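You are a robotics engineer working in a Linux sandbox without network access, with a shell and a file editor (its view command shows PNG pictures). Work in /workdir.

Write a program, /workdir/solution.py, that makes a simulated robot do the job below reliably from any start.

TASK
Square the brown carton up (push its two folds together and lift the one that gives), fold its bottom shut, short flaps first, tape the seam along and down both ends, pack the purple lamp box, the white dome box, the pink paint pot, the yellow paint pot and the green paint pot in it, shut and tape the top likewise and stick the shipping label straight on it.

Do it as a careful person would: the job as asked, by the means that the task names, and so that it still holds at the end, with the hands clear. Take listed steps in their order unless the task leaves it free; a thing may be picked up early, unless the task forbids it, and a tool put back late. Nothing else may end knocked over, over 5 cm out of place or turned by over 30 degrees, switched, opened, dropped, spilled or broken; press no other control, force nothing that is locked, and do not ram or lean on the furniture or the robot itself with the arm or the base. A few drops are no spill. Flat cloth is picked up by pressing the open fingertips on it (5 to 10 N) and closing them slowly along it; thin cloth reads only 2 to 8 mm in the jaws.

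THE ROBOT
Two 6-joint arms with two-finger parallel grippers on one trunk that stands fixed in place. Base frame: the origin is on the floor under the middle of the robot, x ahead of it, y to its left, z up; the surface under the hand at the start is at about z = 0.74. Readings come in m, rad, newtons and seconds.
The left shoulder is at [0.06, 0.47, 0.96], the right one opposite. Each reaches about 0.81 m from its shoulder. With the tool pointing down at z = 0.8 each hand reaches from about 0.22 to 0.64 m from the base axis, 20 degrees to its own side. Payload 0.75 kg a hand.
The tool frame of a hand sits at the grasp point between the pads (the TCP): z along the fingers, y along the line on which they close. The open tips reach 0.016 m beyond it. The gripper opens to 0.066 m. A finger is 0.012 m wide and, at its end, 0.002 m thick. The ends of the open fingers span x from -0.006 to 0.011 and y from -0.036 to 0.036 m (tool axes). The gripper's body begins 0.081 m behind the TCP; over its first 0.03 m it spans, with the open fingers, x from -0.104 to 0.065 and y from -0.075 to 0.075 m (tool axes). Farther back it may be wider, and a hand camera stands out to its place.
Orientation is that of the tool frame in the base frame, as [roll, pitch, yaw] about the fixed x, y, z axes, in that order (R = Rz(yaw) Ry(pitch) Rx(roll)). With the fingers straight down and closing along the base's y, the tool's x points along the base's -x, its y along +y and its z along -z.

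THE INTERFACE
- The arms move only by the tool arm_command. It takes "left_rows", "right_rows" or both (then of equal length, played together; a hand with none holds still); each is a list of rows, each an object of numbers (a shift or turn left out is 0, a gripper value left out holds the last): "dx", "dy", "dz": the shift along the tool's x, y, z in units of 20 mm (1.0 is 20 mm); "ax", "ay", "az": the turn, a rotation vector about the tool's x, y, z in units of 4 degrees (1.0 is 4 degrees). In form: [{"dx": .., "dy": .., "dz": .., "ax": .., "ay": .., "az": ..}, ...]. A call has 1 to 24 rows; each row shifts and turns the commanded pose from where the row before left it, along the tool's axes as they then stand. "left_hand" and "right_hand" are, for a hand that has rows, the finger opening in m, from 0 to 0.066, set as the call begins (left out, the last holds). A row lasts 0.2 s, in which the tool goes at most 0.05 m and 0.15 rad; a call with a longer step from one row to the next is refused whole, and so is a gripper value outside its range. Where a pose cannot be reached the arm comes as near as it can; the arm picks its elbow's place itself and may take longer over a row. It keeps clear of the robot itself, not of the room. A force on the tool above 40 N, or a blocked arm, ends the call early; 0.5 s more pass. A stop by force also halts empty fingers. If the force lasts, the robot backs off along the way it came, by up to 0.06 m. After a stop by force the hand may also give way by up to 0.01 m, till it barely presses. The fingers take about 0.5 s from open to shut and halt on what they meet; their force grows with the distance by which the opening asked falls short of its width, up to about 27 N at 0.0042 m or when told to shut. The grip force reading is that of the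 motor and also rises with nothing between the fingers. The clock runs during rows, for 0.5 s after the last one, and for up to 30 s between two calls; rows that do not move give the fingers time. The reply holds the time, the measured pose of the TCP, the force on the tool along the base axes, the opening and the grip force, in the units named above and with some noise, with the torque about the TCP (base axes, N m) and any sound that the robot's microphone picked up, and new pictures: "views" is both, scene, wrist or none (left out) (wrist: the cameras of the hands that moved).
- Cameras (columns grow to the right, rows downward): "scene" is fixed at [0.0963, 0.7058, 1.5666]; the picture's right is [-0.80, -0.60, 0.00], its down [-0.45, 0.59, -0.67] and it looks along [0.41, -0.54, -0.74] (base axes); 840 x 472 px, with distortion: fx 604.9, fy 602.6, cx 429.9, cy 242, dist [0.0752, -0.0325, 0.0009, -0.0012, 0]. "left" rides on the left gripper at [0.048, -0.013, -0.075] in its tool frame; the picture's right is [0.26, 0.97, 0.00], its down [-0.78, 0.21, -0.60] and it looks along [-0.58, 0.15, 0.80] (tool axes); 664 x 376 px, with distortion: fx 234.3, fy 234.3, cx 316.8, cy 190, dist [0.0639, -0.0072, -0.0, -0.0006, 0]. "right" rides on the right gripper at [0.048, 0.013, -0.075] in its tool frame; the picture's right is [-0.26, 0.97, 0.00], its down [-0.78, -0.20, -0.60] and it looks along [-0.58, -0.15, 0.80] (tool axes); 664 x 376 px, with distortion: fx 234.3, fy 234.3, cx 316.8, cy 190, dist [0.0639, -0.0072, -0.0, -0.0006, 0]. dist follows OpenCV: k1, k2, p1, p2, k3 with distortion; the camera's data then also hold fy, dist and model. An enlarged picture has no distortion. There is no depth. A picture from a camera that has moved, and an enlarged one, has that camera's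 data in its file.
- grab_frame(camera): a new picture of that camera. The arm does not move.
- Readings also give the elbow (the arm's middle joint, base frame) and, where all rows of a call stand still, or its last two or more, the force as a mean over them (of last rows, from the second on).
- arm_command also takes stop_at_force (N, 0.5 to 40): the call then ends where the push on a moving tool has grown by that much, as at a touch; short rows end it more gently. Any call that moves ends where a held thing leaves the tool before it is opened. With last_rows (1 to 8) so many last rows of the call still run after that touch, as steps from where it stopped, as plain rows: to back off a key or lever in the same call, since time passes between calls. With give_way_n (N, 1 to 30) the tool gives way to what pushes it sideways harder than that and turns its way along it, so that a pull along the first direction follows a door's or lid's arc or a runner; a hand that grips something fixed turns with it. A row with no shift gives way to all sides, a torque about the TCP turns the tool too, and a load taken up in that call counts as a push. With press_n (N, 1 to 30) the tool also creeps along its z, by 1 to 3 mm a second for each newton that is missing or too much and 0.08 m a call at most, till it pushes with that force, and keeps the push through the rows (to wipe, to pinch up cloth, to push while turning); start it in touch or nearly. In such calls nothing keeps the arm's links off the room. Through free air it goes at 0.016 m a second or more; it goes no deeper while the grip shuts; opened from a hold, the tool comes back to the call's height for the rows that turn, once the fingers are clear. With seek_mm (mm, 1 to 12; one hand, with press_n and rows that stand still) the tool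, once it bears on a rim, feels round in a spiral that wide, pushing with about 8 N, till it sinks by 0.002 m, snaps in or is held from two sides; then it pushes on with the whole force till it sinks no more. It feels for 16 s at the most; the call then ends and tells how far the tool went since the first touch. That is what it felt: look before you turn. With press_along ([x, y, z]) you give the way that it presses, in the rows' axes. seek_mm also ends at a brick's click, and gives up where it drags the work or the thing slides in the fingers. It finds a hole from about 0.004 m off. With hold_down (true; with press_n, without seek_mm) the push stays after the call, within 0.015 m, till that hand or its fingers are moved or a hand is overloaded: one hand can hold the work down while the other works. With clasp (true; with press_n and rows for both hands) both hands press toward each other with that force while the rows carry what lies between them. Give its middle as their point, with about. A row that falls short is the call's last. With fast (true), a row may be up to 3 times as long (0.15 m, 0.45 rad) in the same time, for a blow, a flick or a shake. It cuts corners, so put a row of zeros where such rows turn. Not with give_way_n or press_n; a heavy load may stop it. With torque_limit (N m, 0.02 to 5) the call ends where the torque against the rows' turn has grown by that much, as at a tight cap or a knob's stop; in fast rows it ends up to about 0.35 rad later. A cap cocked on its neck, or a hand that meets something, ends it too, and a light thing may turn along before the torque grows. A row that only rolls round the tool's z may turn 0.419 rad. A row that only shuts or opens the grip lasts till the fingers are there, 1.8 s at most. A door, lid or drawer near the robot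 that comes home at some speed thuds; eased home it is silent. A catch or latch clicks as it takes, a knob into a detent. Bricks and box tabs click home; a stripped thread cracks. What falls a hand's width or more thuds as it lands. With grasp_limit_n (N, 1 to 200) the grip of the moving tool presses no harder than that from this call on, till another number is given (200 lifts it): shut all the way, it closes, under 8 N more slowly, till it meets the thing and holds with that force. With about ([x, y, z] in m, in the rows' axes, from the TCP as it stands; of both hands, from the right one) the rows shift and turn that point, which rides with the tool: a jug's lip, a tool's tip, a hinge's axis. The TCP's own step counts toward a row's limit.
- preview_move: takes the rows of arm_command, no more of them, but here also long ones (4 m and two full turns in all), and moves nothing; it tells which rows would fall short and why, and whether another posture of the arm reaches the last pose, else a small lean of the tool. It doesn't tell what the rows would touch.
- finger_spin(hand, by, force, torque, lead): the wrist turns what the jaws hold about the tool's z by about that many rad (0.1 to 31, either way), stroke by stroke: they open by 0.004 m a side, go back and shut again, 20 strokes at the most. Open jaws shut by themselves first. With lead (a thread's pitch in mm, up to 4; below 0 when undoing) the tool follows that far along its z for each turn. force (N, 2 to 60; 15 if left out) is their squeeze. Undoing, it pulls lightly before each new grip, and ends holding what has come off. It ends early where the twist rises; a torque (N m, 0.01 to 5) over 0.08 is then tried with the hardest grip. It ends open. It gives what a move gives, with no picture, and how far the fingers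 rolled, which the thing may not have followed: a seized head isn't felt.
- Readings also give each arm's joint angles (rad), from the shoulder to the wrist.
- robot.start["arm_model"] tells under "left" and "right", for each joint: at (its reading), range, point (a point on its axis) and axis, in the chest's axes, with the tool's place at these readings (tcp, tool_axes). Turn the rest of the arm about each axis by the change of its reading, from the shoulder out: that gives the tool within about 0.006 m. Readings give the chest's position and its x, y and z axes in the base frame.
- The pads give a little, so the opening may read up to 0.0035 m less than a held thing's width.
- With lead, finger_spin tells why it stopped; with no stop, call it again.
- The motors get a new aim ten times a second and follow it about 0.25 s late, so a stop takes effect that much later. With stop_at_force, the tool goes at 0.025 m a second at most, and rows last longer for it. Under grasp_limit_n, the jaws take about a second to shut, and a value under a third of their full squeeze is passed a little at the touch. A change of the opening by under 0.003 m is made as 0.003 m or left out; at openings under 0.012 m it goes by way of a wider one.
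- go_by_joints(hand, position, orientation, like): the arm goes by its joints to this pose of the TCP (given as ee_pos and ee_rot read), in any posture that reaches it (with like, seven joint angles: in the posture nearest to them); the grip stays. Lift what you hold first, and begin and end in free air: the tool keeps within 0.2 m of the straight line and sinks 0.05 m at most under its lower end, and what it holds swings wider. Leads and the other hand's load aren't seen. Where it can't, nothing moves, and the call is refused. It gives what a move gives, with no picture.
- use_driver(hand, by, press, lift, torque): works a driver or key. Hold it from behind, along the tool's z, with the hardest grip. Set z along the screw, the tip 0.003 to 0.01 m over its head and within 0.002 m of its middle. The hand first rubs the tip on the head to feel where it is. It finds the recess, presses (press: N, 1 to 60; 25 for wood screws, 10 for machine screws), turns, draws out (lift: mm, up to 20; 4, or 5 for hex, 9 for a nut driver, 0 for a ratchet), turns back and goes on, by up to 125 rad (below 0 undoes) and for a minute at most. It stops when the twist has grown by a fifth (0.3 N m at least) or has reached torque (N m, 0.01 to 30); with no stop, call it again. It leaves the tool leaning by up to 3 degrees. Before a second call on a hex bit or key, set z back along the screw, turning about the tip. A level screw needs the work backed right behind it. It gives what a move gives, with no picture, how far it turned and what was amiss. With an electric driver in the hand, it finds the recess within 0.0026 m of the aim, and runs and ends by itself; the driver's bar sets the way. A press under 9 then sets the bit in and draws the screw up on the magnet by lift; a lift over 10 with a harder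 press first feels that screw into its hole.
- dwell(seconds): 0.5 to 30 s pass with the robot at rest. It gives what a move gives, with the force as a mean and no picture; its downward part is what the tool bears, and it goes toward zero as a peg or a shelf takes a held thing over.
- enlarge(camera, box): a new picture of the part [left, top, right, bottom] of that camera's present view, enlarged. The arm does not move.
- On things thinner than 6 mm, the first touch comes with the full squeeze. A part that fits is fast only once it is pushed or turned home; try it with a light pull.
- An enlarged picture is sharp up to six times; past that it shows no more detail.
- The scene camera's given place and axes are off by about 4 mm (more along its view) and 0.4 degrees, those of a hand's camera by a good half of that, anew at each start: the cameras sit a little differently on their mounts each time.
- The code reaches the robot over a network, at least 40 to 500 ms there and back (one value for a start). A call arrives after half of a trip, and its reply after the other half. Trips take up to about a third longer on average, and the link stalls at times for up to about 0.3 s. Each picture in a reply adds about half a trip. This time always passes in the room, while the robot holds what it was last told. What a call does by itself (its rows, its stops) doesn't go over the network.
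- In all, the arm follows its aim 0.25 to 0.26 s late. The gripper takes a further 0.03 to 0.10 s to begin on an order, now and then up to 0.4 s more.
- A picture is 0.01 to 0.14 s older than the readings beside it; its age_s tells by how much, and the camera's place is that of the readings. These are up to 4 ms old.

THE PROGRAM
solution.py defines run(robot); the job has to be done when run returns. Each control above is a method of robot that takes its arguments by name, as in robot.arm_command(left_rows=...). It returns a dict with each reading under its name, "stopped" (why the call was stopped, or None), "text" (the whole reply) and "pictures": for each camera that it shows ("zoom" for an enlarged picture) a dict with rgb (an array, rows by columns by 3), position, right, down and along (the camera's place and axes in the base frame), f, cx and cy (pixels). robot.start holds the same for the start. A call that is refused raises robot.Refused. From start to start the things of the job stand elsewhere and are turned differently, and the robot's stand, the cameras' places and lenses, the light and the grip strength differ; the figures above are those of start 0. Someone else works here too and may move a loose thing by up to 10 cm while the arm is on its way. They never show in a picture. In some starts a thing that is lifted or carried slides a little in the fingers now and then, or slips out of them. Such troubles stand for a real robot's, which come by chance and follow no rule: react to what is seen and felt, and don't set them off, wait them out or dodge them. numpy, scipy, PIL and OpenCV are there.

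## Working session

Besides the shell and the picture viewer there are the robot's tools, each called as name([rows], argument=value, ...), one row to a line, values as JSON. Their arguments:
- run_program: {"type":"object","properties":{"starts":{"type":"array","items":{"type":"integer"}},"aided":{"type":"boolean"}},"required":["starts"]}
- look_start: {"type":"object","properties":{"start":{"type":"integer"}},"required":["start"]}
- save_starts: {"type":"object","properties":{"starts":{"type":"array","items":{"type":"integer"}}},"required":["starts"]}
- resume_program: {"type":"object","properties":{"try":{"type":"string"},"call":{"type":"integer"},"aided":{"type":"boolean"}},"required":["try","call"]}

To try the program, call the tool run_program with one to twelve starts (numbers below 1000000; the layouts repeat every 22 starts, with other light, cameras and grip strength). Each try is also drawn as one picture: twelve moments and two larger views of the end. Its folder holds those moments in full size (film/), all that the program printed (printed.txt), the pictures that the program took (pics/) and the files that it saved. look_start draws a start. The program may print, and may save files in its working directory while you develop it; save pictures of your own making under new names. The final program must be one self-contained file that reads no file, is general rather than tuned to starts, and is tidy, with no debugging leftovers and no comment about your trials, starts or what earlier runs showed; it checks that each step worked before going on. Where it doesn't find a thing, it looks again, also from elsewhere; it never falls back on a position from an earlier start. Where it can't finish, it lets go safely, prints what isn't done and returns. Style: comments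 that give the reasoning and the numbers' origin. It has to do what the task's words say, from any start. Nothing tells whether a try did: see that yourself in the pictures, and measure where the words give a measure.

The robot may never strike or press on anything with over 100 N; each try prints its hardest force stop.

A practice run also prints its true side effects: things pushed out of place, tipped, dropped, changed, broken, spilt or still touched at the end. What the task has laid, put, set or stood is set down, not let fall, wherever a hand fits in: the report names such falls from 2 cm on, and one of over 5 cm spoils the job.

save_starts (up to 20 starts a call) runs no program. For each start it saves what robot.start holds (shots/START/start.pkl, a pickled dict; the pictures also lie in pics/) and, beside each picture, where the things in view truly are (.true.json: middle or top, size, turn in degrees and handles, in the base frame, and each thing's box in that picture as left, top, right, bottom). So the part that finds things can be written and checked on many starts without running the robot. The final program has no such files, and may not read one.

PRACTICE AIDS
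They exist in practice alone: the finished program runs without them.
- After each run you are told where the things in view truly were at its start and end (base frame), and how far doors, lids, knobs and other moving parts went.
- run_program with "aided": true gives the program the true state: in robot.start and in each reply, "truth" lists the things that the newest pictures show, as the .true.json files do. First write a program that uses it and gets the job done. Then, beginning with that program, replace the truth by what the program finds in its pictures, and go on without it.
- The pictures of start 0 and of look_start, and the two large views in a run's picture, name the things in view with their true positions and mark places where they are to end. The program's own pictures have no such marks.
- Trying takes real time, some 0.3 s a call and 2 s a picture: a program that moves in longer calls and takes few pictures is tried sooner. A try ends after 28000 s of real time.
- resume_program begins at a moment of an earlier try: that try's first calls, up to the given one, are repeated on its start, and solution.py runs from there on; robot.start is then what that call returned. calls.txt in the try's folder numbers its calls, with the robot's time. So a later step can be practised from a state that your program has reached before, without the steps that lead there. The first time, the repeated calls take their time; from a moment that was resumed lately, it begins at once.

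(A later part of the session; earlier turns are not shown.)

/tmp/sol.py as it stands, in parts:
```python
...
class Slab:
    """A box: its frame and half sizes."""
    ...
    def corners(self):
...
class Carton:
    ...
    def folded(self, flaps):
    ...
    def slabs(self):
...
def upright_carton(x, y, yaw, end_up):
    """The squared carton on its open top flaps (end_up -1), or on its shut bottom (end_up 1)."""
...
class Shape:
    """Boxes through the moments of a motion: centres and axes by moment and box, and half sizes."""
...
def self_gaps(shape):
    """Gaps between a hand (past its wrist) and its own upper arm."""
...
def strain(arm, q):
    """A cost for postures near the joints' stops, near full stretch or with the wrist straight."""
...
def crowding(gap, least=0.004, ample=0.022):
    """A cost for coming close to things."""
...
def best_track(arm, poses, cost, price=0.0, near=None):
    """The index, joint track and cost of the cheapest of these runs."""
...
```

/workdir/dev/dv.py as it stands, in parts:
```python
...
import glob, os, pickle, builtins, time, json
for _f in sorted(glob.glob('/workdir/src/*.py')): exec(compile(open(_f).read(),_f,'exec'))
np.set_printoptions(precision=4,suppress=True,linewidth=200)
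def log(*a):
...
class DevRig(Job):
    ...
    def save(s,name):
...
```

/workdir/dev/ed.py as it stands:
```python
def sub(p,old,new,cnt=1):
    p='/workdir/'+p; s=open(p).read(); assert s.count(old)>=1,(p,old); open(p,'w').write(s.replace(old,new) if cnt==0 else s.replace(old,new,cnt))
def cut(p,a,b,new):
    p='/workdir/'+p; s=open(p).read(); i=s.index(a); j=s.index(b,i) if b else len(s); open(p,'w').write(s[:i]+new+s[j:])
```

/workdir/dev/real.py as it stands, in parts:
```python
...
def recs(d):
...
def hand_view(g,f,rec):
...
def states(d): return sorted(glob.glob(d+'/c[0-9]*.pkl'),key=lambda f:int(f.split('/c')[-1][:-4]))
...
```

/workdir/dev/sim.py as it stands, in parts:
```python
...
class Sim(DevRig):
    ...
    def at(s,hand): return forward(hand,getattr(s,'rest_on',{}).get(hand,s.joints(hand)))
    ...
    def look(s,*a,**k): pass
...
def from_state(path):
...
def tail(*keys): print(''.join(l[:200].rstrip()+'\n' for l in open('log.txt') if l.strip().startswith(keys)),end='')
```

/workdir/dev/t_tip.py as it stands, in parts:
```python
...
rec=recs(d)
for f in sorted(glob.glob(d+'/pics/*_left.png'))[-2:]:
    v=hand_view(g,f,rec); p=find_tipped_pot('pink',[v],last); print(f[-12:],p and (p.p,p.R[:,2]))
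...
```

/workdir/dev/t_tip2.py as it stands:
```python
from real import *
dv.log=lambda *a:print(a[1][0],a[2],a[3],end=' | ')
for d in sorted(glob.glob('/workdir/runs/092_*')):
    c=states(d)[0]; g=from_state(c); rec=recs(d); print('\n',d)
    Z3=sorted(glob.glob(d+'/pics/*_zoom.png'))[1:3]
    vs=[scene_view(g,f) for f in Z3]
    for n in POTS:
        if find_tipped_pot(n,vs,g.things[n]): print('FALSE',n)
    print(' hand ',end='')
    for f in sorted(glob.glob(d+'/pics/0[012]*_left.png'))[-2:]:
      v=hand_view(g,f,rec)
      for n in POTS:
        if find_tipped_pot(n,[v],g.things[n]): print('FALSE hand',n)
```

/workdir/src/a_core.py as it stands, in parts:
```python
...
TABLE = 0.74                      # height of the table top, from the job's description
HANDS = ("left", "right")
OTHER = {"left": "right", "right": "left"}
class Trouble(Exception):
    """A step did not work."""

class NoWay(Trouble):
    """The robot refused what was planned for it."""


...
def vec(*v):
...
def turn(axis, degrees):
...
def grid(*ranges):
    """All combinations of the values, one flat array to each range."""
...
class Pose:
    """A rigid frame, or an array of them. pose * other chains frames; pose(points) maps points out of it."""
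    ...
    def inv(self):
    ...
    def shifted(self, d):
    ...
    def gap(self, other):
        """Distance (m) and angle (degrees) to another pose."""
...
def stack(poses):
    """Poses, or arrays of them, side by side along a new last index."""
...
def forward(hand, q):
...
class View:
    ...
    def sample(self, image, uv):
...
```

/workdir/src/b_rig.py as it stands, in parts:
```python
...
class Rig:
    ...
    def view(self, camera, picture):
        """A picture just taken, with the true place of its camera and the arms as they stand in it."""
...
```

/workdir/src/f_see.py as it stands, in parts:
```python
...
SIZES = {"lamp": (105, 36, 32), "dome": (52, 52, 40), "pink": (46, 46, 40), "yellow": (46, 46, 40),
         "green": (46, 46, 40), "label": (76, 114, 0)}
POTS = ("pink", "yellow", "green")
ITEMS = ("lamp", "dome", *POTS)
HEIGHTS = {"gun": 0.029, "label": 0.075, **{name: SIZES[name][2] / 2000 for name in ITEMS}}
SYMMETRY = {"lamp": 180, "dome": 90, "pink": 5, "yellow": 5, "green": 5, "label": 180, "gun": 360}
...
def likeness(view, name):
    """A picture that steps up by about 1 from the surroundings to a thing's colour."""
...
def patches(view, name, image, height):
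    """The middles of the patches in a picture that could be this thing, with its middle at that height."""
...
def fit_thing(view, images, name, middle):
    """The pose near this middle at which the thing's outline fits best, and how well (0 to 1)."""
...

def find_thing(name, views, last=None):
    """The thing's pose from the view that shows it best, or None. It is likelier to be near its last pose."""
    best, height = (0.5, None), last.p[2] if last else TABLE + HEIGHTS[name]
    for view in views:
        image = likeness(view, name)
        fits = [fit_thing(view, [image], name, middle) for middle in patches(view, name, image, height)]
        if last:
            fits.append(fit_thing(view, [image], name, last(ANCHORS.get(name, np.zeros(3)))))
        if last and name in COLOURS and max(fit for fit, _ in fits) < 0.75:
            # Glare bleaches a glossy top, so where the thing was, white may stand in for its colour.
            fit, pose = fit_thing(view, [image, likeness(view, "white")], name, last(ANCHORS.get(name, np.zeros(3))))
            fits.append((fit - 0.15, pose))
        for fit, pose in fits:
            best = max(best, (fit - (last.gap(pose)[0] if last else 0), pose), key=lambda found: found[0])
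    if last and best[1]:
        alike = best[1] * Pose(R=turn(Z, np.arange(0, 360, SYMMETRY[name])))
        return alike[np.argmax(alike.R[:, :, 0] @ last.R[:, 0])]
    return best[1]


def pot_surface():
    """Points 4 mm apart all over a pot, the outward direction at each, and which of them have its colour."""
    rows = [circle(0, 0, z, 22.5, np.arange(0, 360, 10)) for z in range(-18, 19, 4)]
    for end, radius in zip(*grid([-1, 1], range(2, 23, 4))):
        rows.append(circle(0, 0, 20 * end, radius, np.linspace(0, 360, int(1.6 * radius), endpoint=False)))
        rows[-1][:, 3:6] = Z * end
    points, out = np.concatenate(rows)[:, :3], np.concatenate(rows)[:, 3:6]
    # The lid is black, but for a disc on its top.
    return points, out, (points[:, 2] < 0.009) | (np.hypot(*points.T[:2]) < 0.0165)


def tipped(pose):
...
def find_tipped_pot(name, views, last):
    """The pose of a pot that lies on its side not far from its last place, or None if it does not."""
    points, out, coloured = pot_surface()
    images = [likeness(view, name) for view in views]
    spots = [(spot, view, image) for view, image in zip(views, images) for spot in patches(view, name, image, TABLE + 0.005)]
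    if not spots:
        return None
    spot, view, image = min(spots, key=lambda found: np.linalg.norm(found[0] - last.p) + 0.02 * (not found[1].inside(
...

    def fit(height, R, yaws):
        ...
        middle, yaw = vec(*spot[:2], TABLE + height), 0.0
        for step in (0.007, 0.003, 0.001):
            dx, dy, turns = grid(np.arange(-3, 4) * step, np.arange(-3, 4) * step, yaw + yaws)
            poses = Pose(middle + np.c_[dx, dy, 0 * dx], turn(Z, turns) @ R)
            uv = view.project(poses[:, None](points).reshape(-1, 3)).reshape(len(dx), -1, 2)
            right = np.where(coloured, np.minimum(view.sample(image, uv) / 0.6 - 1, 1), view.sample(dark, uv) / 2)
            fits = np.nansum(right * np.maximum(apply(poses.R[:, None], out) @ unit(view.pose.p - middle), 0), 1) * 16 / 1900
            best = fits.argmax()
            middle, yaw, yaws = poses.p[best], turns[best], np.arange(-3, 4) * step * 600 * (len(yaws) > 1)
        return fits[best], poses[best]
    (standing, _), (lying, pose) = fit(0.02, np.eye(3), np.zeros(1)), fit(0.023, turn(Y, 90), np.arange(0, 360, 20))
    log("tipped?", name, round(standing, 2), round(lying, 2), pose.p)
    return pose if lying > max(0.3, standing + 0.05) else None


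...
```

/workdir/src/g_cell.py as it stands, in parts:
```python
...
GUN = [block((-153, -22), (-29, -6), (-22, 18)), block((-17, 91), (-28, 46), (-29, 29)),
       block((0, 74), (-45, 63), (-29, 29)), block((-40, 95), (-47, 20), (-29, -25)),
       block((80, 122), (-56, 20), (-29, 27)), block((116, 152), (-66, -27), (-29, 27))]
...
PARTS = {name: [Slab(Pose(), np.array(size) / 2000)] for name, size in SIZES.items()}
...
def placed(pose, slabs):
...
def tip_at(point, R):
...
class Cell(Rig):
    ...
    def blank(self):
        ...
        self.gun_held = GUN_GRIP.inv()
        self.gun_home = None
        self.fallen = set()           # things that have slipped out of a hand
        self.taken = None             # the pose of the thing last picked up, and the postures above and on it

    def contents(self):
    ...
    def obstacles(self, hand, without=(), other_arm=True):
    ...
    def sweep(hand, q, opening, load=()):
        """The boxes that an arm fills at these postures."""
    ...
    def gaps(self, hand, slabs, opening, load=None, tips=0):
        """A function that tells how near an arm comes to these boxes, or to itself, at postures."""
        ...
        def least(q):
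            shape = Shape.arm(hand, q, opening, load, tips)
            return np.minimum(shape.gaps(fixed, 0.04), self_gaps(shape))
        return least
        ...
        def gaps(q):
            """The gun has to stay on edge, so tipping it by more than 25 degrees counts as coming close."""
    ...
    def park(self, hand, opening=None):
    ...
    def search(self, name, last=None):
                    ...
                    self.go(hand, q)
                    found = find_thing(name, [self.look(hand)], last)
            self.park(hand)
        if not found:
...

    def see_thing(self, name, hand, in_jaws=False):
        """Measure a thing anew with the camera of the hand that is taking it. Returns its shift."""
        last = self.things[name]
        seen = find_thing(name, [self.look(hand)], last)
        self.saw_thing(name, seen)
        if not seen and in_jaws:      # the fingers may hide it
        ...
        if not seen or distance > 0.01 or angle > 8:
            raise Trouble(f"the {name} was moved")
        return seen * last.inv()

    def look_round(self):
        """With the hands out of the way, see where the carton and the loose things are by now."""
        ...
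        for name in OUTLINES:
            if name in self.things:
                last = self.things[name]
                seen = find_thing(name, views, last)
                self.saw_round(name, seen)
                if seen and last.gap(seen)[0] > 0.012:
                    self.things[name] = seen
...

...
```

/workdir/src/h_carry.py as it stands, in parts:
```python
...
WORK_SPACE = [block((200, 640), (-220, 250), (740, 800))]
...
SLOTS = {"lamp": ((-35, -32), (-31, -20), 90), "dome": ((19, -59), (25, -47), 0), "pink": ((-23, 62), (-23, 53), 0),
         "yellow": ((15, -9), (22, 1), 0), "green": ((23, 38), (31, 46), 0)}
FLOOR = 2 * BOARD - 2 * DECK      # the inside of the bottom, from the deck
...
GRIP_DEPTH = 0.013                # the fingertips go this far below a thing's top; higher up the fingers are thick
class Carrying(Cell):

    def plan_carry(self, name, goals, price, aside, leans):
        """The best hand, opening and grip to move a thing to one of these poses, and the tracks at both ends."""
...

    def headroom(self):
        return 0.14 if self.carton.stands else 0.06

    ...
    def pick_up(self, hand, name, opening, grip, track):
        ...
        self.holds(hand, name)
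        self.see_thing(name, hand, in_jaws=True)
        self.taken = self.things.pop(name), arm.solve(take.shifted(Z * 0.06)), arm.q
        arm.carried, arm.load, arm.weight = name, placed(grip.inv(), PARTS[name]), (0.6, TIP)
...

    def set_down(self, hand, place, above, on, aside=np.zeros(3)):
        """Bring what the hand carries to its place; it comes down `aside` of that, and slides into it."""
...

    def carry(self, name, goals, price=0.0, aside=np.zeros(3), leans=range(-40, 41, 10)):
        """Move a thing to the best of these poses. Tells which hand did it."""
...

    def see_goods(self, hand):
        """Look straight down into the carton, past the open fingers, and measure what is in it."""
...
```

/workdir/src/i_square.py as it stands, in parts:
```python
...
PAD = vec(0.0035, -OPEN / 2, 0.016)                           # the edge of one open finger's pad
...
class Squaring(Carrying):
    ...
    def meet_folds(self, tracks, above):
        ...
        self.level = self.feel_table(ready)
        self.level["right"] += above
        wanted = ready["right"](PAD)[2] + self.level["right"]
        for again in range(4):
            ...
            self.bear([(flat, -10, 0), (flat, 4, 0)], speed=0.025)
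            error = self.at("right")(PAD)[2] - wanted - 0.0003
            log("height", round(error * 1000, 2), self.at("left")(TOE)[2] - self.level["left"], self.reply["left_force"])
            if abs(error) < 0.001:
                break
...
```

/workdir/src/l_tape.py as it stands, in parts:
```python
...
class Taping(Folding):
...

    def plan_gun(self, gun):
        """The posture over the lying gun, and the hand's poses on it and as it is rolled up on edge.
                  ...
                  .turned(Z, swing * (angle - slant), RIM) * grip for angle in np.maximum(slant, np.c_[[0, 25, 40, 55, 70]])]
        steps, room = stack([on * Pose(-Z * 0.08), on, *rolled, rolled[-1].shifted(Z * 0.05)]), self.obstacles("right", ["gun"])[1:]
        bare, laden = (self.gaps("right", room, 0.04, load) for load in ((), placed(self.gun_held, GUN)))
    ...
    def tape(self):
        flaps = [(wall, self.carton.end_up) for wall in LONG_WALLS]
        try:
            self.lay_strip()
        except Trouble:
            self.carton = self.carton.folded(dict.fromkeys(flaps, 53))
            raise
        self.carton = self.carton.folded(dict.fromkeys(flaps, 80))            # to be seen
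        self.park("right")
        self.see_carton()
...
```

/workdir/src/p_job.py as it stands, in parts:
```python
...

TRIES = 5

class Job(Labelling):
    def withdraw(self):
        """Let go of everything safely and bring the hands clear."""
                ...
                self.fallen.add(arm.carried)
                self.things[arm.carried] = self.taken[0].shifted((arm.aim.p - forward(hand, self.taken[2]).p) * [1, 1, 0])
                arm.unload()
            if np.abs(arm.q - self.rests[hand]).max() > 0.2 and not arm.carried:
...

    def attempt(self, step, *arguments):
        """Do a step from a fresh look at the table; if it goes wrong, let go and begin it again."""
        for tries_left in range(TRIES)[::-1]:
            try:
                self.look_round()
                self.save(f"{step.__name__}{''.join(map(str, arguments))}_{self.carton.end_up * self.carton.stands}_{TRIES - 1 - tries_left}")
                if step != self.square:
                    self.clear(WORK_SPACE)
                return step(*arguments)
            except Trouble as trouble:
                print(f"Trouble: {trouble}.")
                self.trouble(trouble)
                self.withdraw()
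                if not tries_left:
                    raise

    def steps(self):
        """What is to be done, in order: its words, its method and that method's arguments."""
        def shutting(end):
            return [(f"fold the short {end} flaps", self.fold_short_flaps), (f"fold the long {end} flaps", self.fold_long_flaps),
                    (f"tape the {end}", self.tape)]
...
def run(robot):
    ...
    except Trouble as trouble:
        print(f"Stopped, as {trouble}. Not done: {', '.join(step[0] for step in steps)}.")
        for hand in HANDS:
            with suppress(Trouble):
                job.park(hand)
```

```bash
cd /workdir/dev; python - <<'E'
from ed import *
sub('src/f_see.py','''    """Points 4 mm apart all over a pot, the outward direction at each, and which of them have its colour."""''','''    """Points 4 mm apart all over a pot, the outward direction at each, and which may be coloured and which black."""''')
sub('src/f_see.py','''    # The lid is black, but for a disc on its top.
    return points, out, (points[:, 2] < 0.009) | (np.hypot(*points.T[:2]) < 0.0165)
''','''    # The lid is black but for a disc on its top, and so is a label on part of the side.
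    coloured = (points[:, 2] < 0.009) | (np.hypot(*points.T[:2]) < 0.0165)
    return points, out, coloured, ~coloured | (out[:, 2] == 0)
''')
sub('src/f_see.py','points, out, coloured = pot_surface()','points, out, coloured, black = pot_surface()')
sub('src/f_see.py','''            right = np.where(coloured, np.minimum(view.sample(image, uv) / 0.6 - 1, 1), view.sample(dark, uv) / 2)
''','''            right = np.maximum(np.where(coloured, np.minimum(view.sample(image, uv) / 0.6 - 1, 1), -1),
                               np.where(black, view.sample(dark, uv) * np.where(coloured, 0.5, 0.8), -1))
''')
E
python t_tip2.py; python t_tip.py 2>&1 | head -10
```

```text
 /workdir/runs/092_start20
p 0.92 0.56 | y 1.04 0.62 | g 0.64 0.44 |  hand p 0.73 0.75 | y 0.77 0.6 | g 0.88 0.58 | y 0.9 0.54 | g 0.79 0.5 | 
 /workdir/runs/092_start21
p 0.46 0.41 | y 0.56 0.51 | g 0.58 0.48 |  hand p 0.26 0.23 | y 0.81 0.66 | g 0.58 0.63 | FALSE hand green
p 0.16 0.25 | y 0.75 0.59 | 
 /workdir/runs/092_start30
p 0.39 0.42 | y 0.41 0.46 | g 0.36 0.38 |  hand p 0.57 0.54 | y 0.7 0.58 | g 0.28 0.36 | FALSE hand green
p 0.49 0.45 | y 0.9 0.57 | 
 /workdir/runs/092_start32
p 0.85 0.53 | y 0.88 0.52 | g 0.67 0.46 |  hand p 0.29 0.45 | FALSE hand pink
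y 0.56 0.74 | FALSE hand yellow
g 0.73 0.59 | p 0.23 0.22 | y 0.4 0.42 | g 0.82 0.52 | 
 /workdir/runs/092_start34
p 0.69 0.56 | y 0.97 0.63 | g 0.79 0.55 |  hand g 0.58 0.59 | g 0.58 0.46 | 
 /workdir/runs/092_start35
p 0.44 0.5 | FALSE pink
y 0.46 0.48 | g 0.47 0.49 |  hand y 0.5 0.44 | g 0.3 0.39 | FALSE hand green
p 0.74 0.54 | y 0.38 0.36 | g 0.62 0.46 | 
 /workdir/runs/092_start36
p 0.8 0.46 | y 0.96 0.59 | g 0.63 0.45 |  hand p 0.56 0.54 | g 0.67 0.57 | p 0.62 0.49 | g 0.65 0.51 | 
 /workdir/runs/092_start37
p 0.33 0.36 | y 0.46 0.46 | g 0.42 0.48 | FALSE green
 hand p 0.13 0.14 | g 0.76 0.58 | g 0.74 0.55 |     tipped? pink 0.54 1.22 [0.6328 0.3027 0.763 ]
149_zoom (array([0.6328, 0.3027, 0.763 ]), array([0.766 , 0.6428, 0.    ])) 0.6
150_zoom None 0.0
    tipped? pink 0.51 0.65 [0.6605 0.3512 0.763 ]
195_zoom (array([0.6605, 0.3512, 0.763 ]), array([ 0.9397, -0.342 ,  0.    ])) 0.7
196_zoom None 0.0
    tipped? pink 0.34 1.07 [0.6367 0.2997 0.763 ]
480_left.png (array([0.6367, 0.2997, 0.763 ]), array([0.8251, 0.565 , 0.    ]))
    tipped? pink 0.33 1.06 [0.6361 0.2996 0.763 ]
488_left.png (array([0.6361, 0.2996, 0.763 ]), array([0.8231, 0.5678, 0.    ]))
```

```bash
cd /workdir/dev; cat > t_tip3.py <<'E'
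from real import *
dv.log=lambda *a:print(a[2],a[3],end=' | ')
for d in sorted(glob.glob('/workdir/runs/092_*')):
    g=from_state(states(d)[0]); rec=recs(d); print('\n',d[-7:],end=' ')
    for f in sorted(glob.glob(d+'/pics/*_left.png'))[8:]:
      v=hand_view(g,f,rec)
      if not 0.88<v.pose.p[2]<0.95: continue
      for n in POTS:
        im=likeness(v,n); P=[p for p in patches(v,n,im,0.76) if np.linalg.norm((p-(v.pose*v.given.inv()).p)[:2])<0.07]
        if not P: continue
        fit,pose=max((fit_thing(v,[im],n,p) for p in P),key=lambda f:f[0]); print(n[0],'disc',round(fit,2),end=' '); find_tipped_pot(n,[v],pose)
E
python t_tip3.py
```

```text
 start20 p disc 0.91 0.35 0.59 | p disc 0.91 0.23 0.56 | p disc 0.36 0.31 1.05 | p disc 0.37 0.33 1.07 | p disc 0.35 0.33 1.03 | p disc 0.36 0.34 1.07 | p disc 0.34 0.33 1.06 | 
 start21 p disc 0.91 0.67 0.66 | g disc 0.91 0.92 0.7 | p disc 0.33 0.98 0.71 | g disc 0.91 0.74 0.69 | p disc 0.91 0.84 0.62 | y disc 0.91 0.96 0.71 | g disc 0.91 0.94 0.63 | 
 start30 g disc 0.9 0.92 0.73 | p disc 0.91 0.9 0.64 | y disc 0.43 0.84 0.59 | y disc 0.91 0.97 0.73 | g disc 0.91 0.43 0.68 | 
 start32 
 start34 y disc 0.91 0.66 0.57 | p disc 0.91 0.88 0.72 | 
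 start35 p disc 0.91 0.32 0.36 | y disc 0.91 0.87 0.69 | g disc 0.91 0.32 0.41 | 
 start36 y disc 0.91 0.85 0.74 | p disc 0.91 0.83 0.64 | y disc 0.91 0.91 0.68 | g disc 0.91 0.94 0.63 | 
 start37 p disc 0.91 0.92 0.74 | y disc 0.91 0.93 0.72 | 
```

```bash
cd /workdir/dev; python - <<'E'
from ed import *
sub('src/f_see.py','for step in (0.007, 0.003, 0.001):\n            dx, dy, turns = grid(np.arange(-3, 4) * step, np.arange(-3, 4) * step, yaw + yaws)\n            poses = Pose(middle + np.c_[dx, dy, 0 * dx], turn(Z, turns) @ R)','for step in (0.01, 0.004, 0.001):\n            dx, dy, turns = grid(np.arange(-3, 4) * step, np.arange(-3, 4) * step, yaw + yaws)\n            poses = Pose(middle + np.c_[dx, dy, 0 * dx], turn(Z, turns) @ R)')
sub('src/f_see.py','np.arange(-3, 4) * step * 600 * (len(yaws) > 1)\n        return fits','np.arange(-3, 4) * step * 500 * (len(yaws) > 1)\n        return fits')
sub('src/f_see.py','lying > max(0.3, standing + 0.05)','lying > max(0.5, standing + 0.1)')
sub('src/f_see.py','''def find_thing(name, views, last=None):
    """The thing's pose from the view that shows it best, or None. It is likelier to be near its last pose."""
    best, height = (0.5, None), last.p[2] if last else TABLE + HEIGHTS[name]
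''','''def find_thing(name, views, last=None, may_lie=False):
    """The thing's pose from the view that shows it best, or None. It is likelier to be near its last pose."""
    best, height = (0.5, None), last.p[2] if last and not tipped(last) else TABLE + HEIGHTS[name]
''')
sub('src/f_see.py','''    if last and best[1]:
        alike''','''    # From near by, the top of a pot that stands fits by 0.9.
    lying = may_lie and name in POTS and best[0] < 0.7 and find_tipped_pot(name, views, last)
    if lying:
        return lying
    if last and best[1]:
        alike''')
sub('src/g_cell.py','''found = find_thing(name, [self.look(hand)], last)
            self.park''','''found = find_thing(name, [self.look(hand)], last, may_lie=bool(last))
            self.park''')
sub('src/g_cell.py','''        seen = find_thing(name, [self.look(hand)], last)
        self.saw_thing''','''        seen = find_thing(name, [self.look(hand)], last, may_lie=not in_jaws)
        self.saw_thing''')
sub('src/g_cell.py','''            raise Trouble(f"the {name} was moved")
        return seen''','''            raise Moved(f"the {name} was moved")
        return seen''')
sub('src/g_cell.py','''            if name in self.things:
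                last''','''            if name in self.things and not tipped(self.things[name]):
                last''')
sub('src/g_cell.py','last.gap(seen)[0] > 0.012','last.gap(seen)[0] > 0.007')
sub('src/a_core.py','''class NoWay(Trouble):''','''class Moved(Trouble):
    """A thing is not where a hand was sent for it."""


class NoWay(Trouble):''')
cut('src/h_carry.py','    def plan_carry','    def headroom','''    def plan_carry(self, name, goals, price, way_down, leans):
        """The best hand, opening and grip to move a thing to one of these poses, and the tracks at both ends.

        With way_down it comes down at that point, and slides on from there."""
        width, height = np.array(SIZES[name][1:]) / 1000
        spins = Pose(R=turn(Z, np.arange(0, 360, SYMMETRY[name])))
        which, spin = grid(np.arange(len(goals.p)), np.arange(len(spins.p)))
        picks, places, found = self.things[name] * spins, goals[which] * spins[spin], []
        aside = 0 if way_down is None else way_down - places.p
        for hand in HANDS:
            arm, others = self.arms[hand], self.obstacles(hand, [name, "contents"], other_arm=False)
            fingers, body = (self.gaps(hand, others, width + 0.006, tips=tips) for tips in (0, len(FINGER)))
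            # What is packed already just slides aside, so the fingers may brush it.
            goods = self.gaps(hand, self.room + self.contents(), width + 0.006)
            for lean, play in zip(*grid(leans, [0.02, 0.01])):
                # Leaning fingers reach a little past the middle, so that their pads bear on a round thing too.
                R, opening = turn(Y, lean) @ DOWN, min(width + play, OPEN)
                grip = tip_at(vec(0.005 * R[0, 2], 0, height / 2 - GRIP_DEPTH), R)
                take, put, empty = picks * grip, places * grip, self.gaps(hand, others, opening, tips=1)
                try:
                    _, pick, one = best_track(arm, stack([take.shifted(Z * 0.06), take]), lambda q, k: crowding(empty(q), 0.001, 0.012),
                                              2 * np.abs(take.R[:, 2, 1]))
                    _, place, two = best_track(arm, stack([put.shifted(aside + Z * up) for up in (self.headroom(), 0.04, 0)] + [put]),
                                               lambda q, k: crowding(fingers(q), -0.005, 0.004) / 3 + crowding(body(q), 0.002, 0.016)
                                               + crowding(goods(q), -0.014, 0.004), np.asarray(price)[which], near=pick[1])
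                    found.append((one + two + (lean / 30) ** 2 - 200 * play, hand, opening, grip, pick, place))
                    log("  carry", name, hand, lean, round(one, 2), round(two, 2))
                    break
                except Trouble:
                    pass
        if not found:
            raise Trouble(f"neither hand can move the {name}")
        return min(found, key=lambda f: f[0])[1:]

'''.replace('                    break\n',''))
sub('src/h_carry.py','''        self.see_thing(name, hand, in_jaws=True)
''','''        if not tipped(self.things[name]):
            self.see_thing(name, hand, in_jaws=True)
''')
cut('src/h_carry.py','    def carry(self','    def see_goods','''    def carry(self, name, goals, price, leans, way_down=None):
        """Move a thing to the best of these poses. Tells which hand did it."""
        hand, opening, grip, pick, place = self.plan_carry(name, goals, price, way_down, leans)
        self.park(OTHER[hand])
        self.pick_up(hand, name, opening, grip, pick)
        beside, on = forward(hand, place[-2]), forward(hand, place[-1])
        self.set_down(hand, on * grip.inv(), place[0], place[-1], beside.p - on.p)
        return hand

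    def clear(self, space):
        """Set aside those of the goods that stand in this space, and stand up any that lie on their side."""
        space = Shape.of([slab for slab in space if slab.corners()[:, 2].min() < TABLE + 0.06])

        def room(name, poses, others):
            parts = Shape.of(PARTS[name])
            return Shape(poses[:, None](parts.p), poses.R[:, None] @ parts.R, parts.half).gaps(others, 0.06)
        for name in sorted(set(ITEMS) - set(self.packed), key=lambda name: -abs(self.things[name].p[1])):
            here = self.things[name]
            if room(name, here[None], space)[0] > 0.012 and not tipped(here):
                continue
            x, y, yaw = grid(np.arange(self.edge + 0.03, 0.62, 0.015), np.arange(0.2, 0.56, 0.015) * np.sign(here.p[1]),
                             np.arange(0, SYMMETRY[name], 30))
            spots = Pose(np.c_[x, y, 0 * x + TABLE + HEIGHTS[name]], turn(Z, yaw))
            half = np.abs(spots.R[:, 0]) @ SIZES[name] / 2000
            price = (crowding(room(name, spots, space), 0.015, 0.03) + 4 * np.linalg.norm(spots.p - here.p, axis=1)
                     + crowding(room(name, spots, Shape.of(self.obstacles("left", (name, "carton"), other_arm=False)[1:])), 0.015, 0.055) / 3
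                     + np.where(x - half > self.edge, 0, np.inf))
            best = np.argsort(price)[:40:4]
            log("clear", name, here.p, spots.p[best[0]], price[best[0]])
            # A pot that lies is taken with the fingers leaning one way and set down with them leaning the other.
            self.carry(name, spots[best], price[best], np.outer([-1, 1], [30, 45, 60]).ravel() if tipped(here) else (-20, 0, 20))

    def pack(self, name):
        slot, way_down, yaw = SLOTS[name]
        # If the hand cannot get as far as the slot, the thing stays nearer to where it comes down.
        deck, points = self.carton.deck, np.c_[np.linspace(slot, way_down, 3) / 1000, [FLOOR + HEIGHTS[name]] * 3]
        hand = self.carry(name, deck * Pose(points, turn(Z, yaw)), (0, 3, 6), range(-45, 46, 5), deck(points[-1]))
        self.packed[name] = deck.inv() * self.things.pop(name)
        self.see_goods(hand)

''')
sub('src/i_square.py','''error = self.at("right")(PAD)[2] - wanted - 0.0003''','''error = self.at("right")(PAD)[2] - wanted''')
sub('src/i_square.py','''        self.level["right"] += above
''','''        # A little low does no harm, while a little high lets the tip ride over the fold.
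        self.level["right"] += above - 0.0003
''')
sub('src/i_square.py','if abs(error) < 0.001:','if abs(error) < 0.0008:')
sub('src/p_job.py','TRIES = 5','TRIES = 7')
E
cat > t_pk2.py <<'E'
from sim import *
import time
open('log.txt','w'); g=Sim(3); self=g
for x0,dy,dyaw,fl in ((0.39,0,0,-42),(0.445,-0.01,5,-42),(0.40,0.015,5,-38),(0.38,-0.015,-5,-38),(0.44,0.01,-5,-38)):
  g.carton=upright_carton(x0,-0.01+dy,np.radians(138+dyaw),1).folded({('front',1):fl,('back',1):fl}); g.packed={}; deck=g.carton.deck; o=f'{x0} {dy} {dyaw}'
  for name in ITEMS:
    slot, way_down, yaw = SLOTS[name]; t=time.time()
    points=np.c_[np.linspace(slot, way_down, 3) / 1000, [FLOOR + HEIGHTS[name]] * 3]; goals=deck * Pose(points, turn(Z, yaw))
    try:
        hand,opening,grip,pick,place=g.plan_carry(name,goals,(0,3,6),deck(points[-1]),range(-45,46,5)); w=SIZES[name][1]/1000+0.006
        F=g.gaps(hand,g.carton.slabs(),w)(place).min(); G=g.gaps(hand,g.room+g.contents(),w)(place).min(); B=g.gaps(hand,g.carton.slabs(),w,tips=7)(place).min()
        R=deck.R.T@forward(hand,place[-1]).R; P=deck.inv()*forward(hand,place[-1])*grip.inv()
        o+=f'\n   {name} {hand} at={np.round(P.p[:2]*1000)} F={F*1000:.0f} G={G*1000:.0f} B={B*1000:.0f} strain={strain(g.arms[hand],place).max():.1f} close={np.degrees(np.arctan2(R[1,1],R[0,1]))%180:.0f} z={np.round(R[:,2],2)} {time.time()-t:.0f}s'
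    except Trouble as e: o+=f'\n   {name} {e}'
    g.packed[name]=deck.inv()*goals[0]
  print(o,flush=True)
E
python t_pk2.py
```

```text
0.39 0 0
   lamp right at=[-35. -32.] F=7 G=25 B=7 strain=0.1 close=180 z=[-0.   -0.34 -0.94] 0s
   dome right at=[ 19. -59.] F=17 G=1 B=17 strain=0.2 close=180 z=[-0.   -0.42 -0.91] 1s
   pink left at=[-23.  62.] F=3 G=7 B=24 strain=0.8 close=20 z=[-0.17  0.47 -0.87] 4s
   yellow left at=[15. -9.] F=11 G=-1 B=11 strain=0.4 close=145 z=[-0.1  -0.14 -0.98] 7s
   green left at=[23. 38.] F=12 G=-3 B=12 strain=0.5 close=175 z=[ 0.03  0.34 -0.94] 6s
0.445 -0.01 5
   lamp right at=[-35. -32.] F=7 G=25 B=7 strain=0.6 close=180 z=[-0.   -0.34 -0.94] 0s
   dome right at=[ 19. -59.] F=17 G=1 B=17 strain=0.4 close=180 z=[-0.   -0.5  -0.87] 0s
   pink left at=[-23.  62.] F=-1 G=2 B=8 strain=1.5 close=30 z=[-0.29  0.5  -0.82] 2s
   yellow left at=[15. -9.] F=8 G=-6 B=8 strain=1.5 close=130 z=[-0.2  -0.17 -0.97] 3s
   green left at=[23. 38.] F=7 G=0 B=7 strain=1.4 close=5 z=[-0.04  0.42 -0.91] 3s
0.4 0.015 5
   lamp right at=[-35. -32.] F=7 G=25 B=7 strain=0.3 close=180 z=[-0.   -0.34 -0.94] 0s
   dome right at=[ 19. -59.] F=17 G=1 B=17 strain=0.5 close=180 z=[-0.   -0.42 -0.91] 0s
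   pink left at=[-23.  62.] F=3 G=7 B=24 strain=0.5 close=20 z=[-0.17  0.47 -0.87] 3s
   yellow left at=[15. -9.] F=11 G=-1 B=11 strain=0.3 close=145 z=[-0.1  -0.14 -0.98] 5s
   green left at=[23. 38.] F=12 G=-3 B=12 strain=0.3 close=175 z=[ 0.03  0.34 -0.94] 5s
0.38 -0.015 -5
   lamp right at=[-35. -32.] F=7 G=25 B=7 strain=0.0 close=180 z=[-0.   -0.34 -0.94] 0s
   dome right at=[ 19. -59.] F=17 G=1 B=17 strain=0.1 close=180 z=[-0.   -0.42 -0.91] 0s
   pink left at=[-23.  62.] F=3 G=7 B=24 strain=1.1 close=20 z=[-0.17  0.47 -0.87] 2s
   yellow left at=[15. -9.] F=11 G=-1 B=11 strain=0.5 close=145 z=[-0.1  -0.14 -0.98] 6s
   green left at=[23. 38.] F=12 G=-3 B=12 strain=0.7 close=175 z=[ 0.03  0.34 -0.94] 5s
0.44 0.01 -5
   lamp right at=[-35. -32.] F=7 G=25 B=7 strain=0.7 close=180 z=[-0.   -0.34 -0.94] 0s
   dome right at=[ 19. -59.] F=17 G=1 B=17 strain=0.8 close=180 z=[ 0.   -0.5  -0.87] 0s
   pink left at=[-23.  62.] F=-1 G=5 B=18 strain=1.8 close=25 z=[-0.21  0.45 -0.87] 2s
   yellow left at=[15. -9.] F=11 G=-1 B=11 strain=1.0 close=145 z=[-0.1  -0.14 -0.98] 4s
   green left at=[23. 38.] F=12 G=-3 B=12 strain=1.7 close=175 z=[ 0.03  0.34 -0.94] 4s
```

```bash
cd /workdir; grep -h "PACKED" runs/09[12]*/log.txt | grep -c "seen=True"; grep "PACKED" runs/09[12]*/log.txt | grep "seen=False" | cut -c1-150; grep -l "carton was moved" runs/*/log.txt; grep -h "^tuck" runs/092*/log.txt; for s in 21 30 35 36; do grep PACKED runs/092_start$s/log.txt | tail -5 | cut -c1-110; done
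```

```text
122
runs/092_start21/log.txt:   PACKED yellow n=380 seen=False at=[15. -9.] jut=-12 true=[ 16.  -9. -80.] (380) tilt=5
runs/092_start21/log.txt:   PACKED yellow n=410 seen=False at=[15. -9.] jut=-12 true=[ 15.  -9. -80.] (410) tilt=5
runs/092_start21/log.txt:   PACKED yellow n=418 seen=False at=[15. -9.] jut=-12 true=[ 15.  -9. -80.] (418) tilt=5
runs/092_start21/log.txt:   PACKED yellow n=443 seen=False at=[15. -9.] jut=-12 true=[ 15.  -9. -80.] (443) tilt=5
runs/084_start30/log.txt
tuck lamp 0.004413264932009328 right 2.6132046215173563
tuck pink 0.0037269014736118324 left 3.118810770886189
tuck pink 0.0019792457449978153 right 3.63982138482689
   PACKED lamp n=443 seen=True at=[-29. -23.] jut=-9 true=[-30. -25. -83.] (443) tilt=9
   PACKED dome n=443 seen=True at=[ 16. -57.] jut=-7 true=[ 19. -59. -79.] (443) tilt=5
   PACKED pink n=443 seen=True at=[-24.  62.] jut=-3 true=[-25.  62. -79.] (443) tilt=6
   PACKED yellow n=443 seen=False at=[15. -9.] jut=-12 true=[ 15.  -9. -80.] (443) tilt=5
   PACKED green n=443 seen=True at=[22. 38.] jut=-5 true=[ 25.  37. -79.] (443) tilt=7
   PACKED lamp n=384 seen=True at=[-31. -28.] jut=-7 true=[-31. -30. -82.] (384) tilt=6
   PACKED dome n=384 seen=True at=[ 18. -57.] jut=-5 true=[ 21. -59. -79.] (384) tilt=5
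   PACKED pink n=384 seen=True at=[-21.  62.] jut=-6 true=[-22.  61. -79.] (384) tilt=6
   PACKED yellow n=384 seen=True at=[11. -7.] jut=-16 true=[ 12. -10. -81.] (384) tilt=0
   PACKED green n=384 seen=True at=[20. 39.] jut=-6 true=[ 24.  38. -79.] (384) tilt=7
   PACKED lamp n=437 seen=True at=[-30. -26.] jut=-8 true=[-29. -28. -83.] (437) tilt=9
   PACKED dome n=437 seen=True at=[ 18. -58.] jut=-6 true=[ 21. -58. -79.] (437) tilt=5
   PACKED pink n=437 seen=True at=[-21.  60.] jut=-6 true=[-21.  61. -79.] (437) tilt=5
   PACKED yellow n=437 seen=True at=[12. -9.] jut=-15 true=[ 14.  -9. -78.] (437) tilt=1
   PACKED green n=437 seen=True at=[20. 38.] jut=-7 true=[ 24.  39. -79.] (437) tilt=6
   PACKED lamp n=416 seen=True at=[-28. -29.] jut=-9 true=[-31. -28. -82.] (416) tilt=10
   PACKED dome n=416 seen=True at=[ 18. -58.] jut=-5 true=[ 19. -59. -79.] (416) tilt=5
   PACKED pink n=416 seen=True at=[-23.  59.] jut=-4 true=[-23.  61. -79.] (416) tilt=6
   PACKED yellow n=416 seen=True at=[13. -9.] jut=-14 true=[ 14.  -9. -80.] (416) tilt=5
   PACKED green n=416 seen=True at=[19. 38.] jut=-8 true=[ 22.  39. -79.] (416) tilt=5
```

View /workdir/runs/092_start36/film.png

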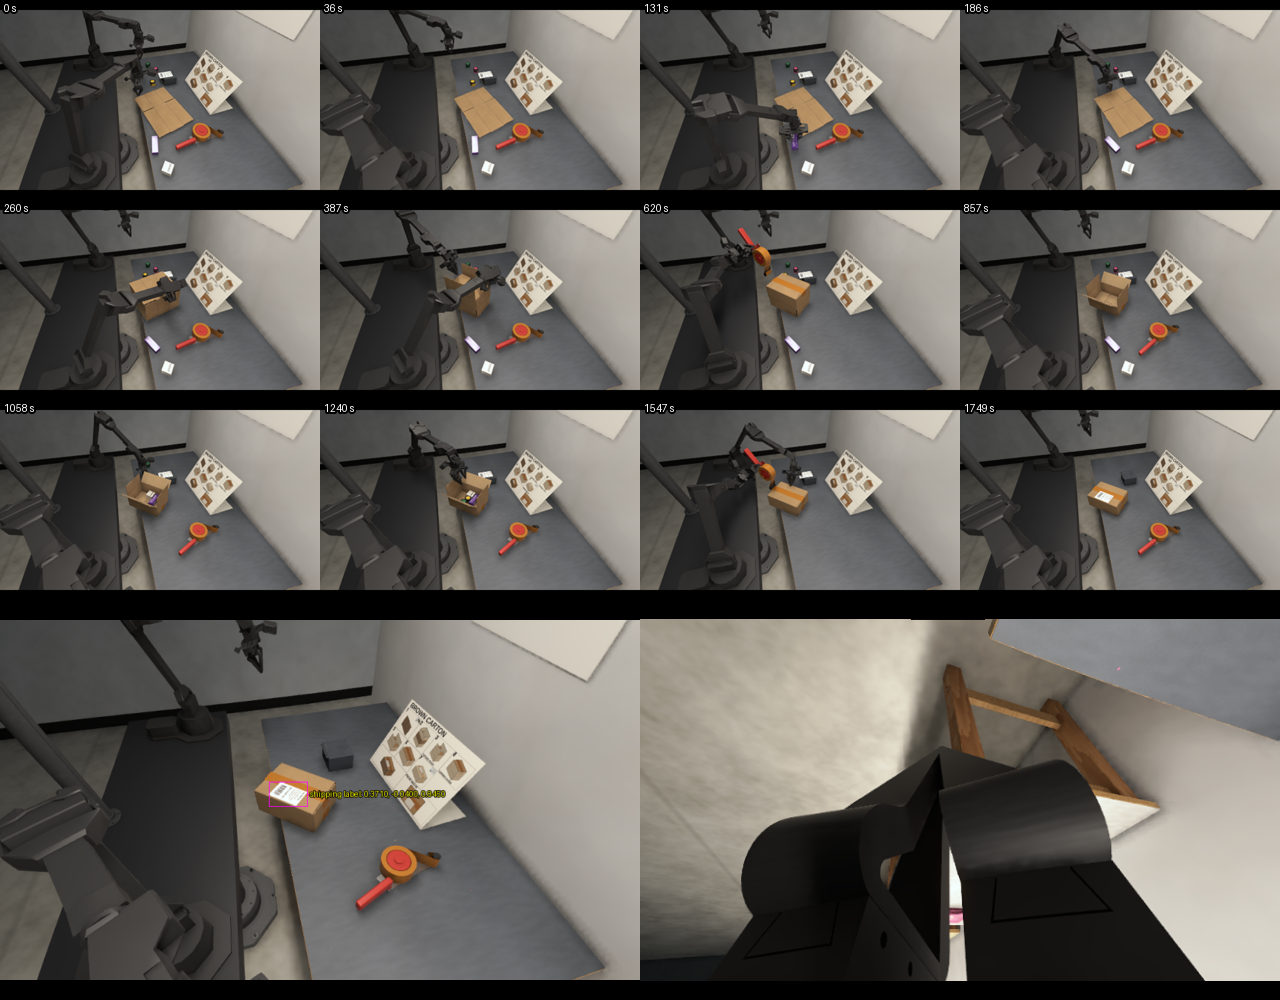

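```bash
cd /workdir/dev; python - <<'E'
from ed import *
sub('src/a_core.py','''class Moved(Trouble):
    """A thing is not where a hand was sent for it."""
''','''class NoRoom(Trouble):
    """No way was found that keeps clear of everything."""
''')
sub('src/g_cell.py','raise Moved(','raise Trouble(')
import re,glob
for f in glob.glob('/workdir/src/*.py'):
    s=open(f).read()
    s2=re.sub(r'raise Trouble\((f?"[^"]*(?:no room|no smooth way|no clear way|neither hand can|cannot be reached)[^"]*")\)',r'raise NoRoom(\1)',s)
    if s2!=s: open(f,'w').write(s2); print(f,s2.count('NoRoom('))
sub('src/g_cell.py','''            return np.minimum(shape.gaps(fixed, 0.04), self_gaps(shape))''','''            return np.minimum(shape.gaps(fixed, 0.04) + self.leeway, self_gaps(shape))''')
sub('src/g_cell.py','''        self.gun_home = None
''','''        self.gun_home = None
        self.leeway = 0.0             # how much of the model's margin is given up, once no way is found with it
        self.glimpses = {}            # where the scene camera last showed each thing
''')
sub('src/g_cell.py','''                if seen and last.gap(seen)[0] > 0.007:
                    self.things[name] = seen
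''','''                # What this camera has shown before is no news; a hand's camera may have seen better since.
                if seen and min(pose.gap(seen)[0] for pose in (last, self.glimpses.get(name, last))) > 0.007:
                    self.things[name] = seen
                self.glimpses[name] = seen or last
''')
sub('src/p_job.py','''                self.things[arm.carried] = self.taken[0].shifted((arm.aim.p - forward(hand, self.taken[2]).p) * [1, 1, 0])
''','''                below = self.taken[0].shifted((arm.aim.p - forward(hand, self.taken[2]).p) * [1, 1, 0])
                inside = self.carton.deck.inv() * below
                if self.carton.shut and self.carton.end_up > 0 and arm.carried in ITEMS and (np.abs(inside.p[:2]) < (LONG / 2, WIDE / 2)).all():
                    self.packed[arm.carried] = inside.shifted(2 * BOARD * Z)
                else:
                    self.things[arm.carried] = below
''')
cut('src/p_job.py','    def attempt(','    def steps','''    def attempt(self, step, *arguments):
        """Do a step from a fresh look at the table; if it goes wrong, let go and begin it again."""
        self.leeway = 0.0
        for tries in range(TRIES):
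            try:
                if tries:
                    self.withdraw()
                self.look_round()
                self.save(f"{step.__name__}{''.join(map(str, arguments))}_{self.carton.end_up * self.carton.stands}_{tries}")
                if step != self.square:
                    self.clear(WORK_SPACE)
                return step(*arguments)
            except Trouble as trouble:
                print(f"Trouble: {trouble}.")
                self.trouble(trouble)
                if isinstance(trouble, NoRoom):
                    self.leeway = min(self.leeway + 0.004, 0.012)
        raise Trouble("the step failed each time")

''')
cut('src/p_job.py','        print(f"Stopped, as',None,'''        print(f"Stopped, as {trouble}. Not done: {', '.join(step[0] for step in steps)}.")
        with suppress(Trouble):
            job.withdraw()
            for hand in HANDS:
                job.park(hand)
''')
sub('src/h_carry.py','''        slot, way_down, yaw = SLOTS[name]
''','''        if name in self.packed:       # it slipped out of the hand over the carton
            return
        slot, way_down, yaw = SLOTS[name]
''')
sub('src/l_tape.py','''    def plan_gun(self, gun):''','''    def plan_gun(self, gun, without=()):''')
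sub('src/l_tape.py','''self.obstacles("right", ["gun"])[1:]''','''self.obstacles("right", ["gun", *without])[1:]''')
sub('src/l_tape.py','''        flaps = [(wall, self.carton.end_up) for wall in LONG_WALLS]
        try:
''','''        flaps = [(wall, self.carton.end_up) for wall in LONG_WALLS]
        try:
            self.plan_gun(self.things["gun"])
        except NoRoom:                # goods may stand in the way of the hand
            self.clear(WORK_SPACE + self.sweep("right", self.plan_gun(self.things["gun"], ITEMS)[0], 0.05, placed(self.gun_held, GUN)))
            self.park("right")
        try:
''')
E
cd /workdir; dev/r.sh 092_start20 122 0 0 False; cat > solution.py <<'F'
import sys; sys.path.insert(0,'/workdir/dev')
from dv import *
@guarded
def run(robot):
    g=DevRig(robot,'/workdir/runs/092_start20/c122.pkl'); g.halt=False
    def move_pink():
        g.clear([Slab(Pose(g.things['pink'].p),(0.01,0.01,0.01))])
    g.attempt(move_pink); g.look_round(); log(g.T['pink paint pot'],g.things['pink'].p)
F
cd dev; python - <<'E'
from real import *
g=from_state('092_start20/c122.pkl'); g.things['pink']=Pose((0.6367,0.2997,0.763),turn(Z,34)@turn(Y,90))
dv.find_thing=lambda *a,**k:None
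g.clear(WORK_SPACE); tail('clear','carry'); print(g.things['pink'].p,g.things['pink'].R)
E
```

```text
/workdir/src/j_turn.py 2
/workdir/src/h_carry.py 2
/workdir/src/m_label.py 1
/workdir/src/e_plan.py 4
/workdir/src/i_square.py 1Traceback (most recent call last):
  File "<stdin>", line 4, in <module>
  File "/workdir/src/h_carry.py", line 115, in clear
    if room(name, here[None], space)[0] > 0.012 and not tipped(here):
                                                        ~~~~~~^^^^^^
TypeError: tipped() missing 1 required positional argument: 'R'
```

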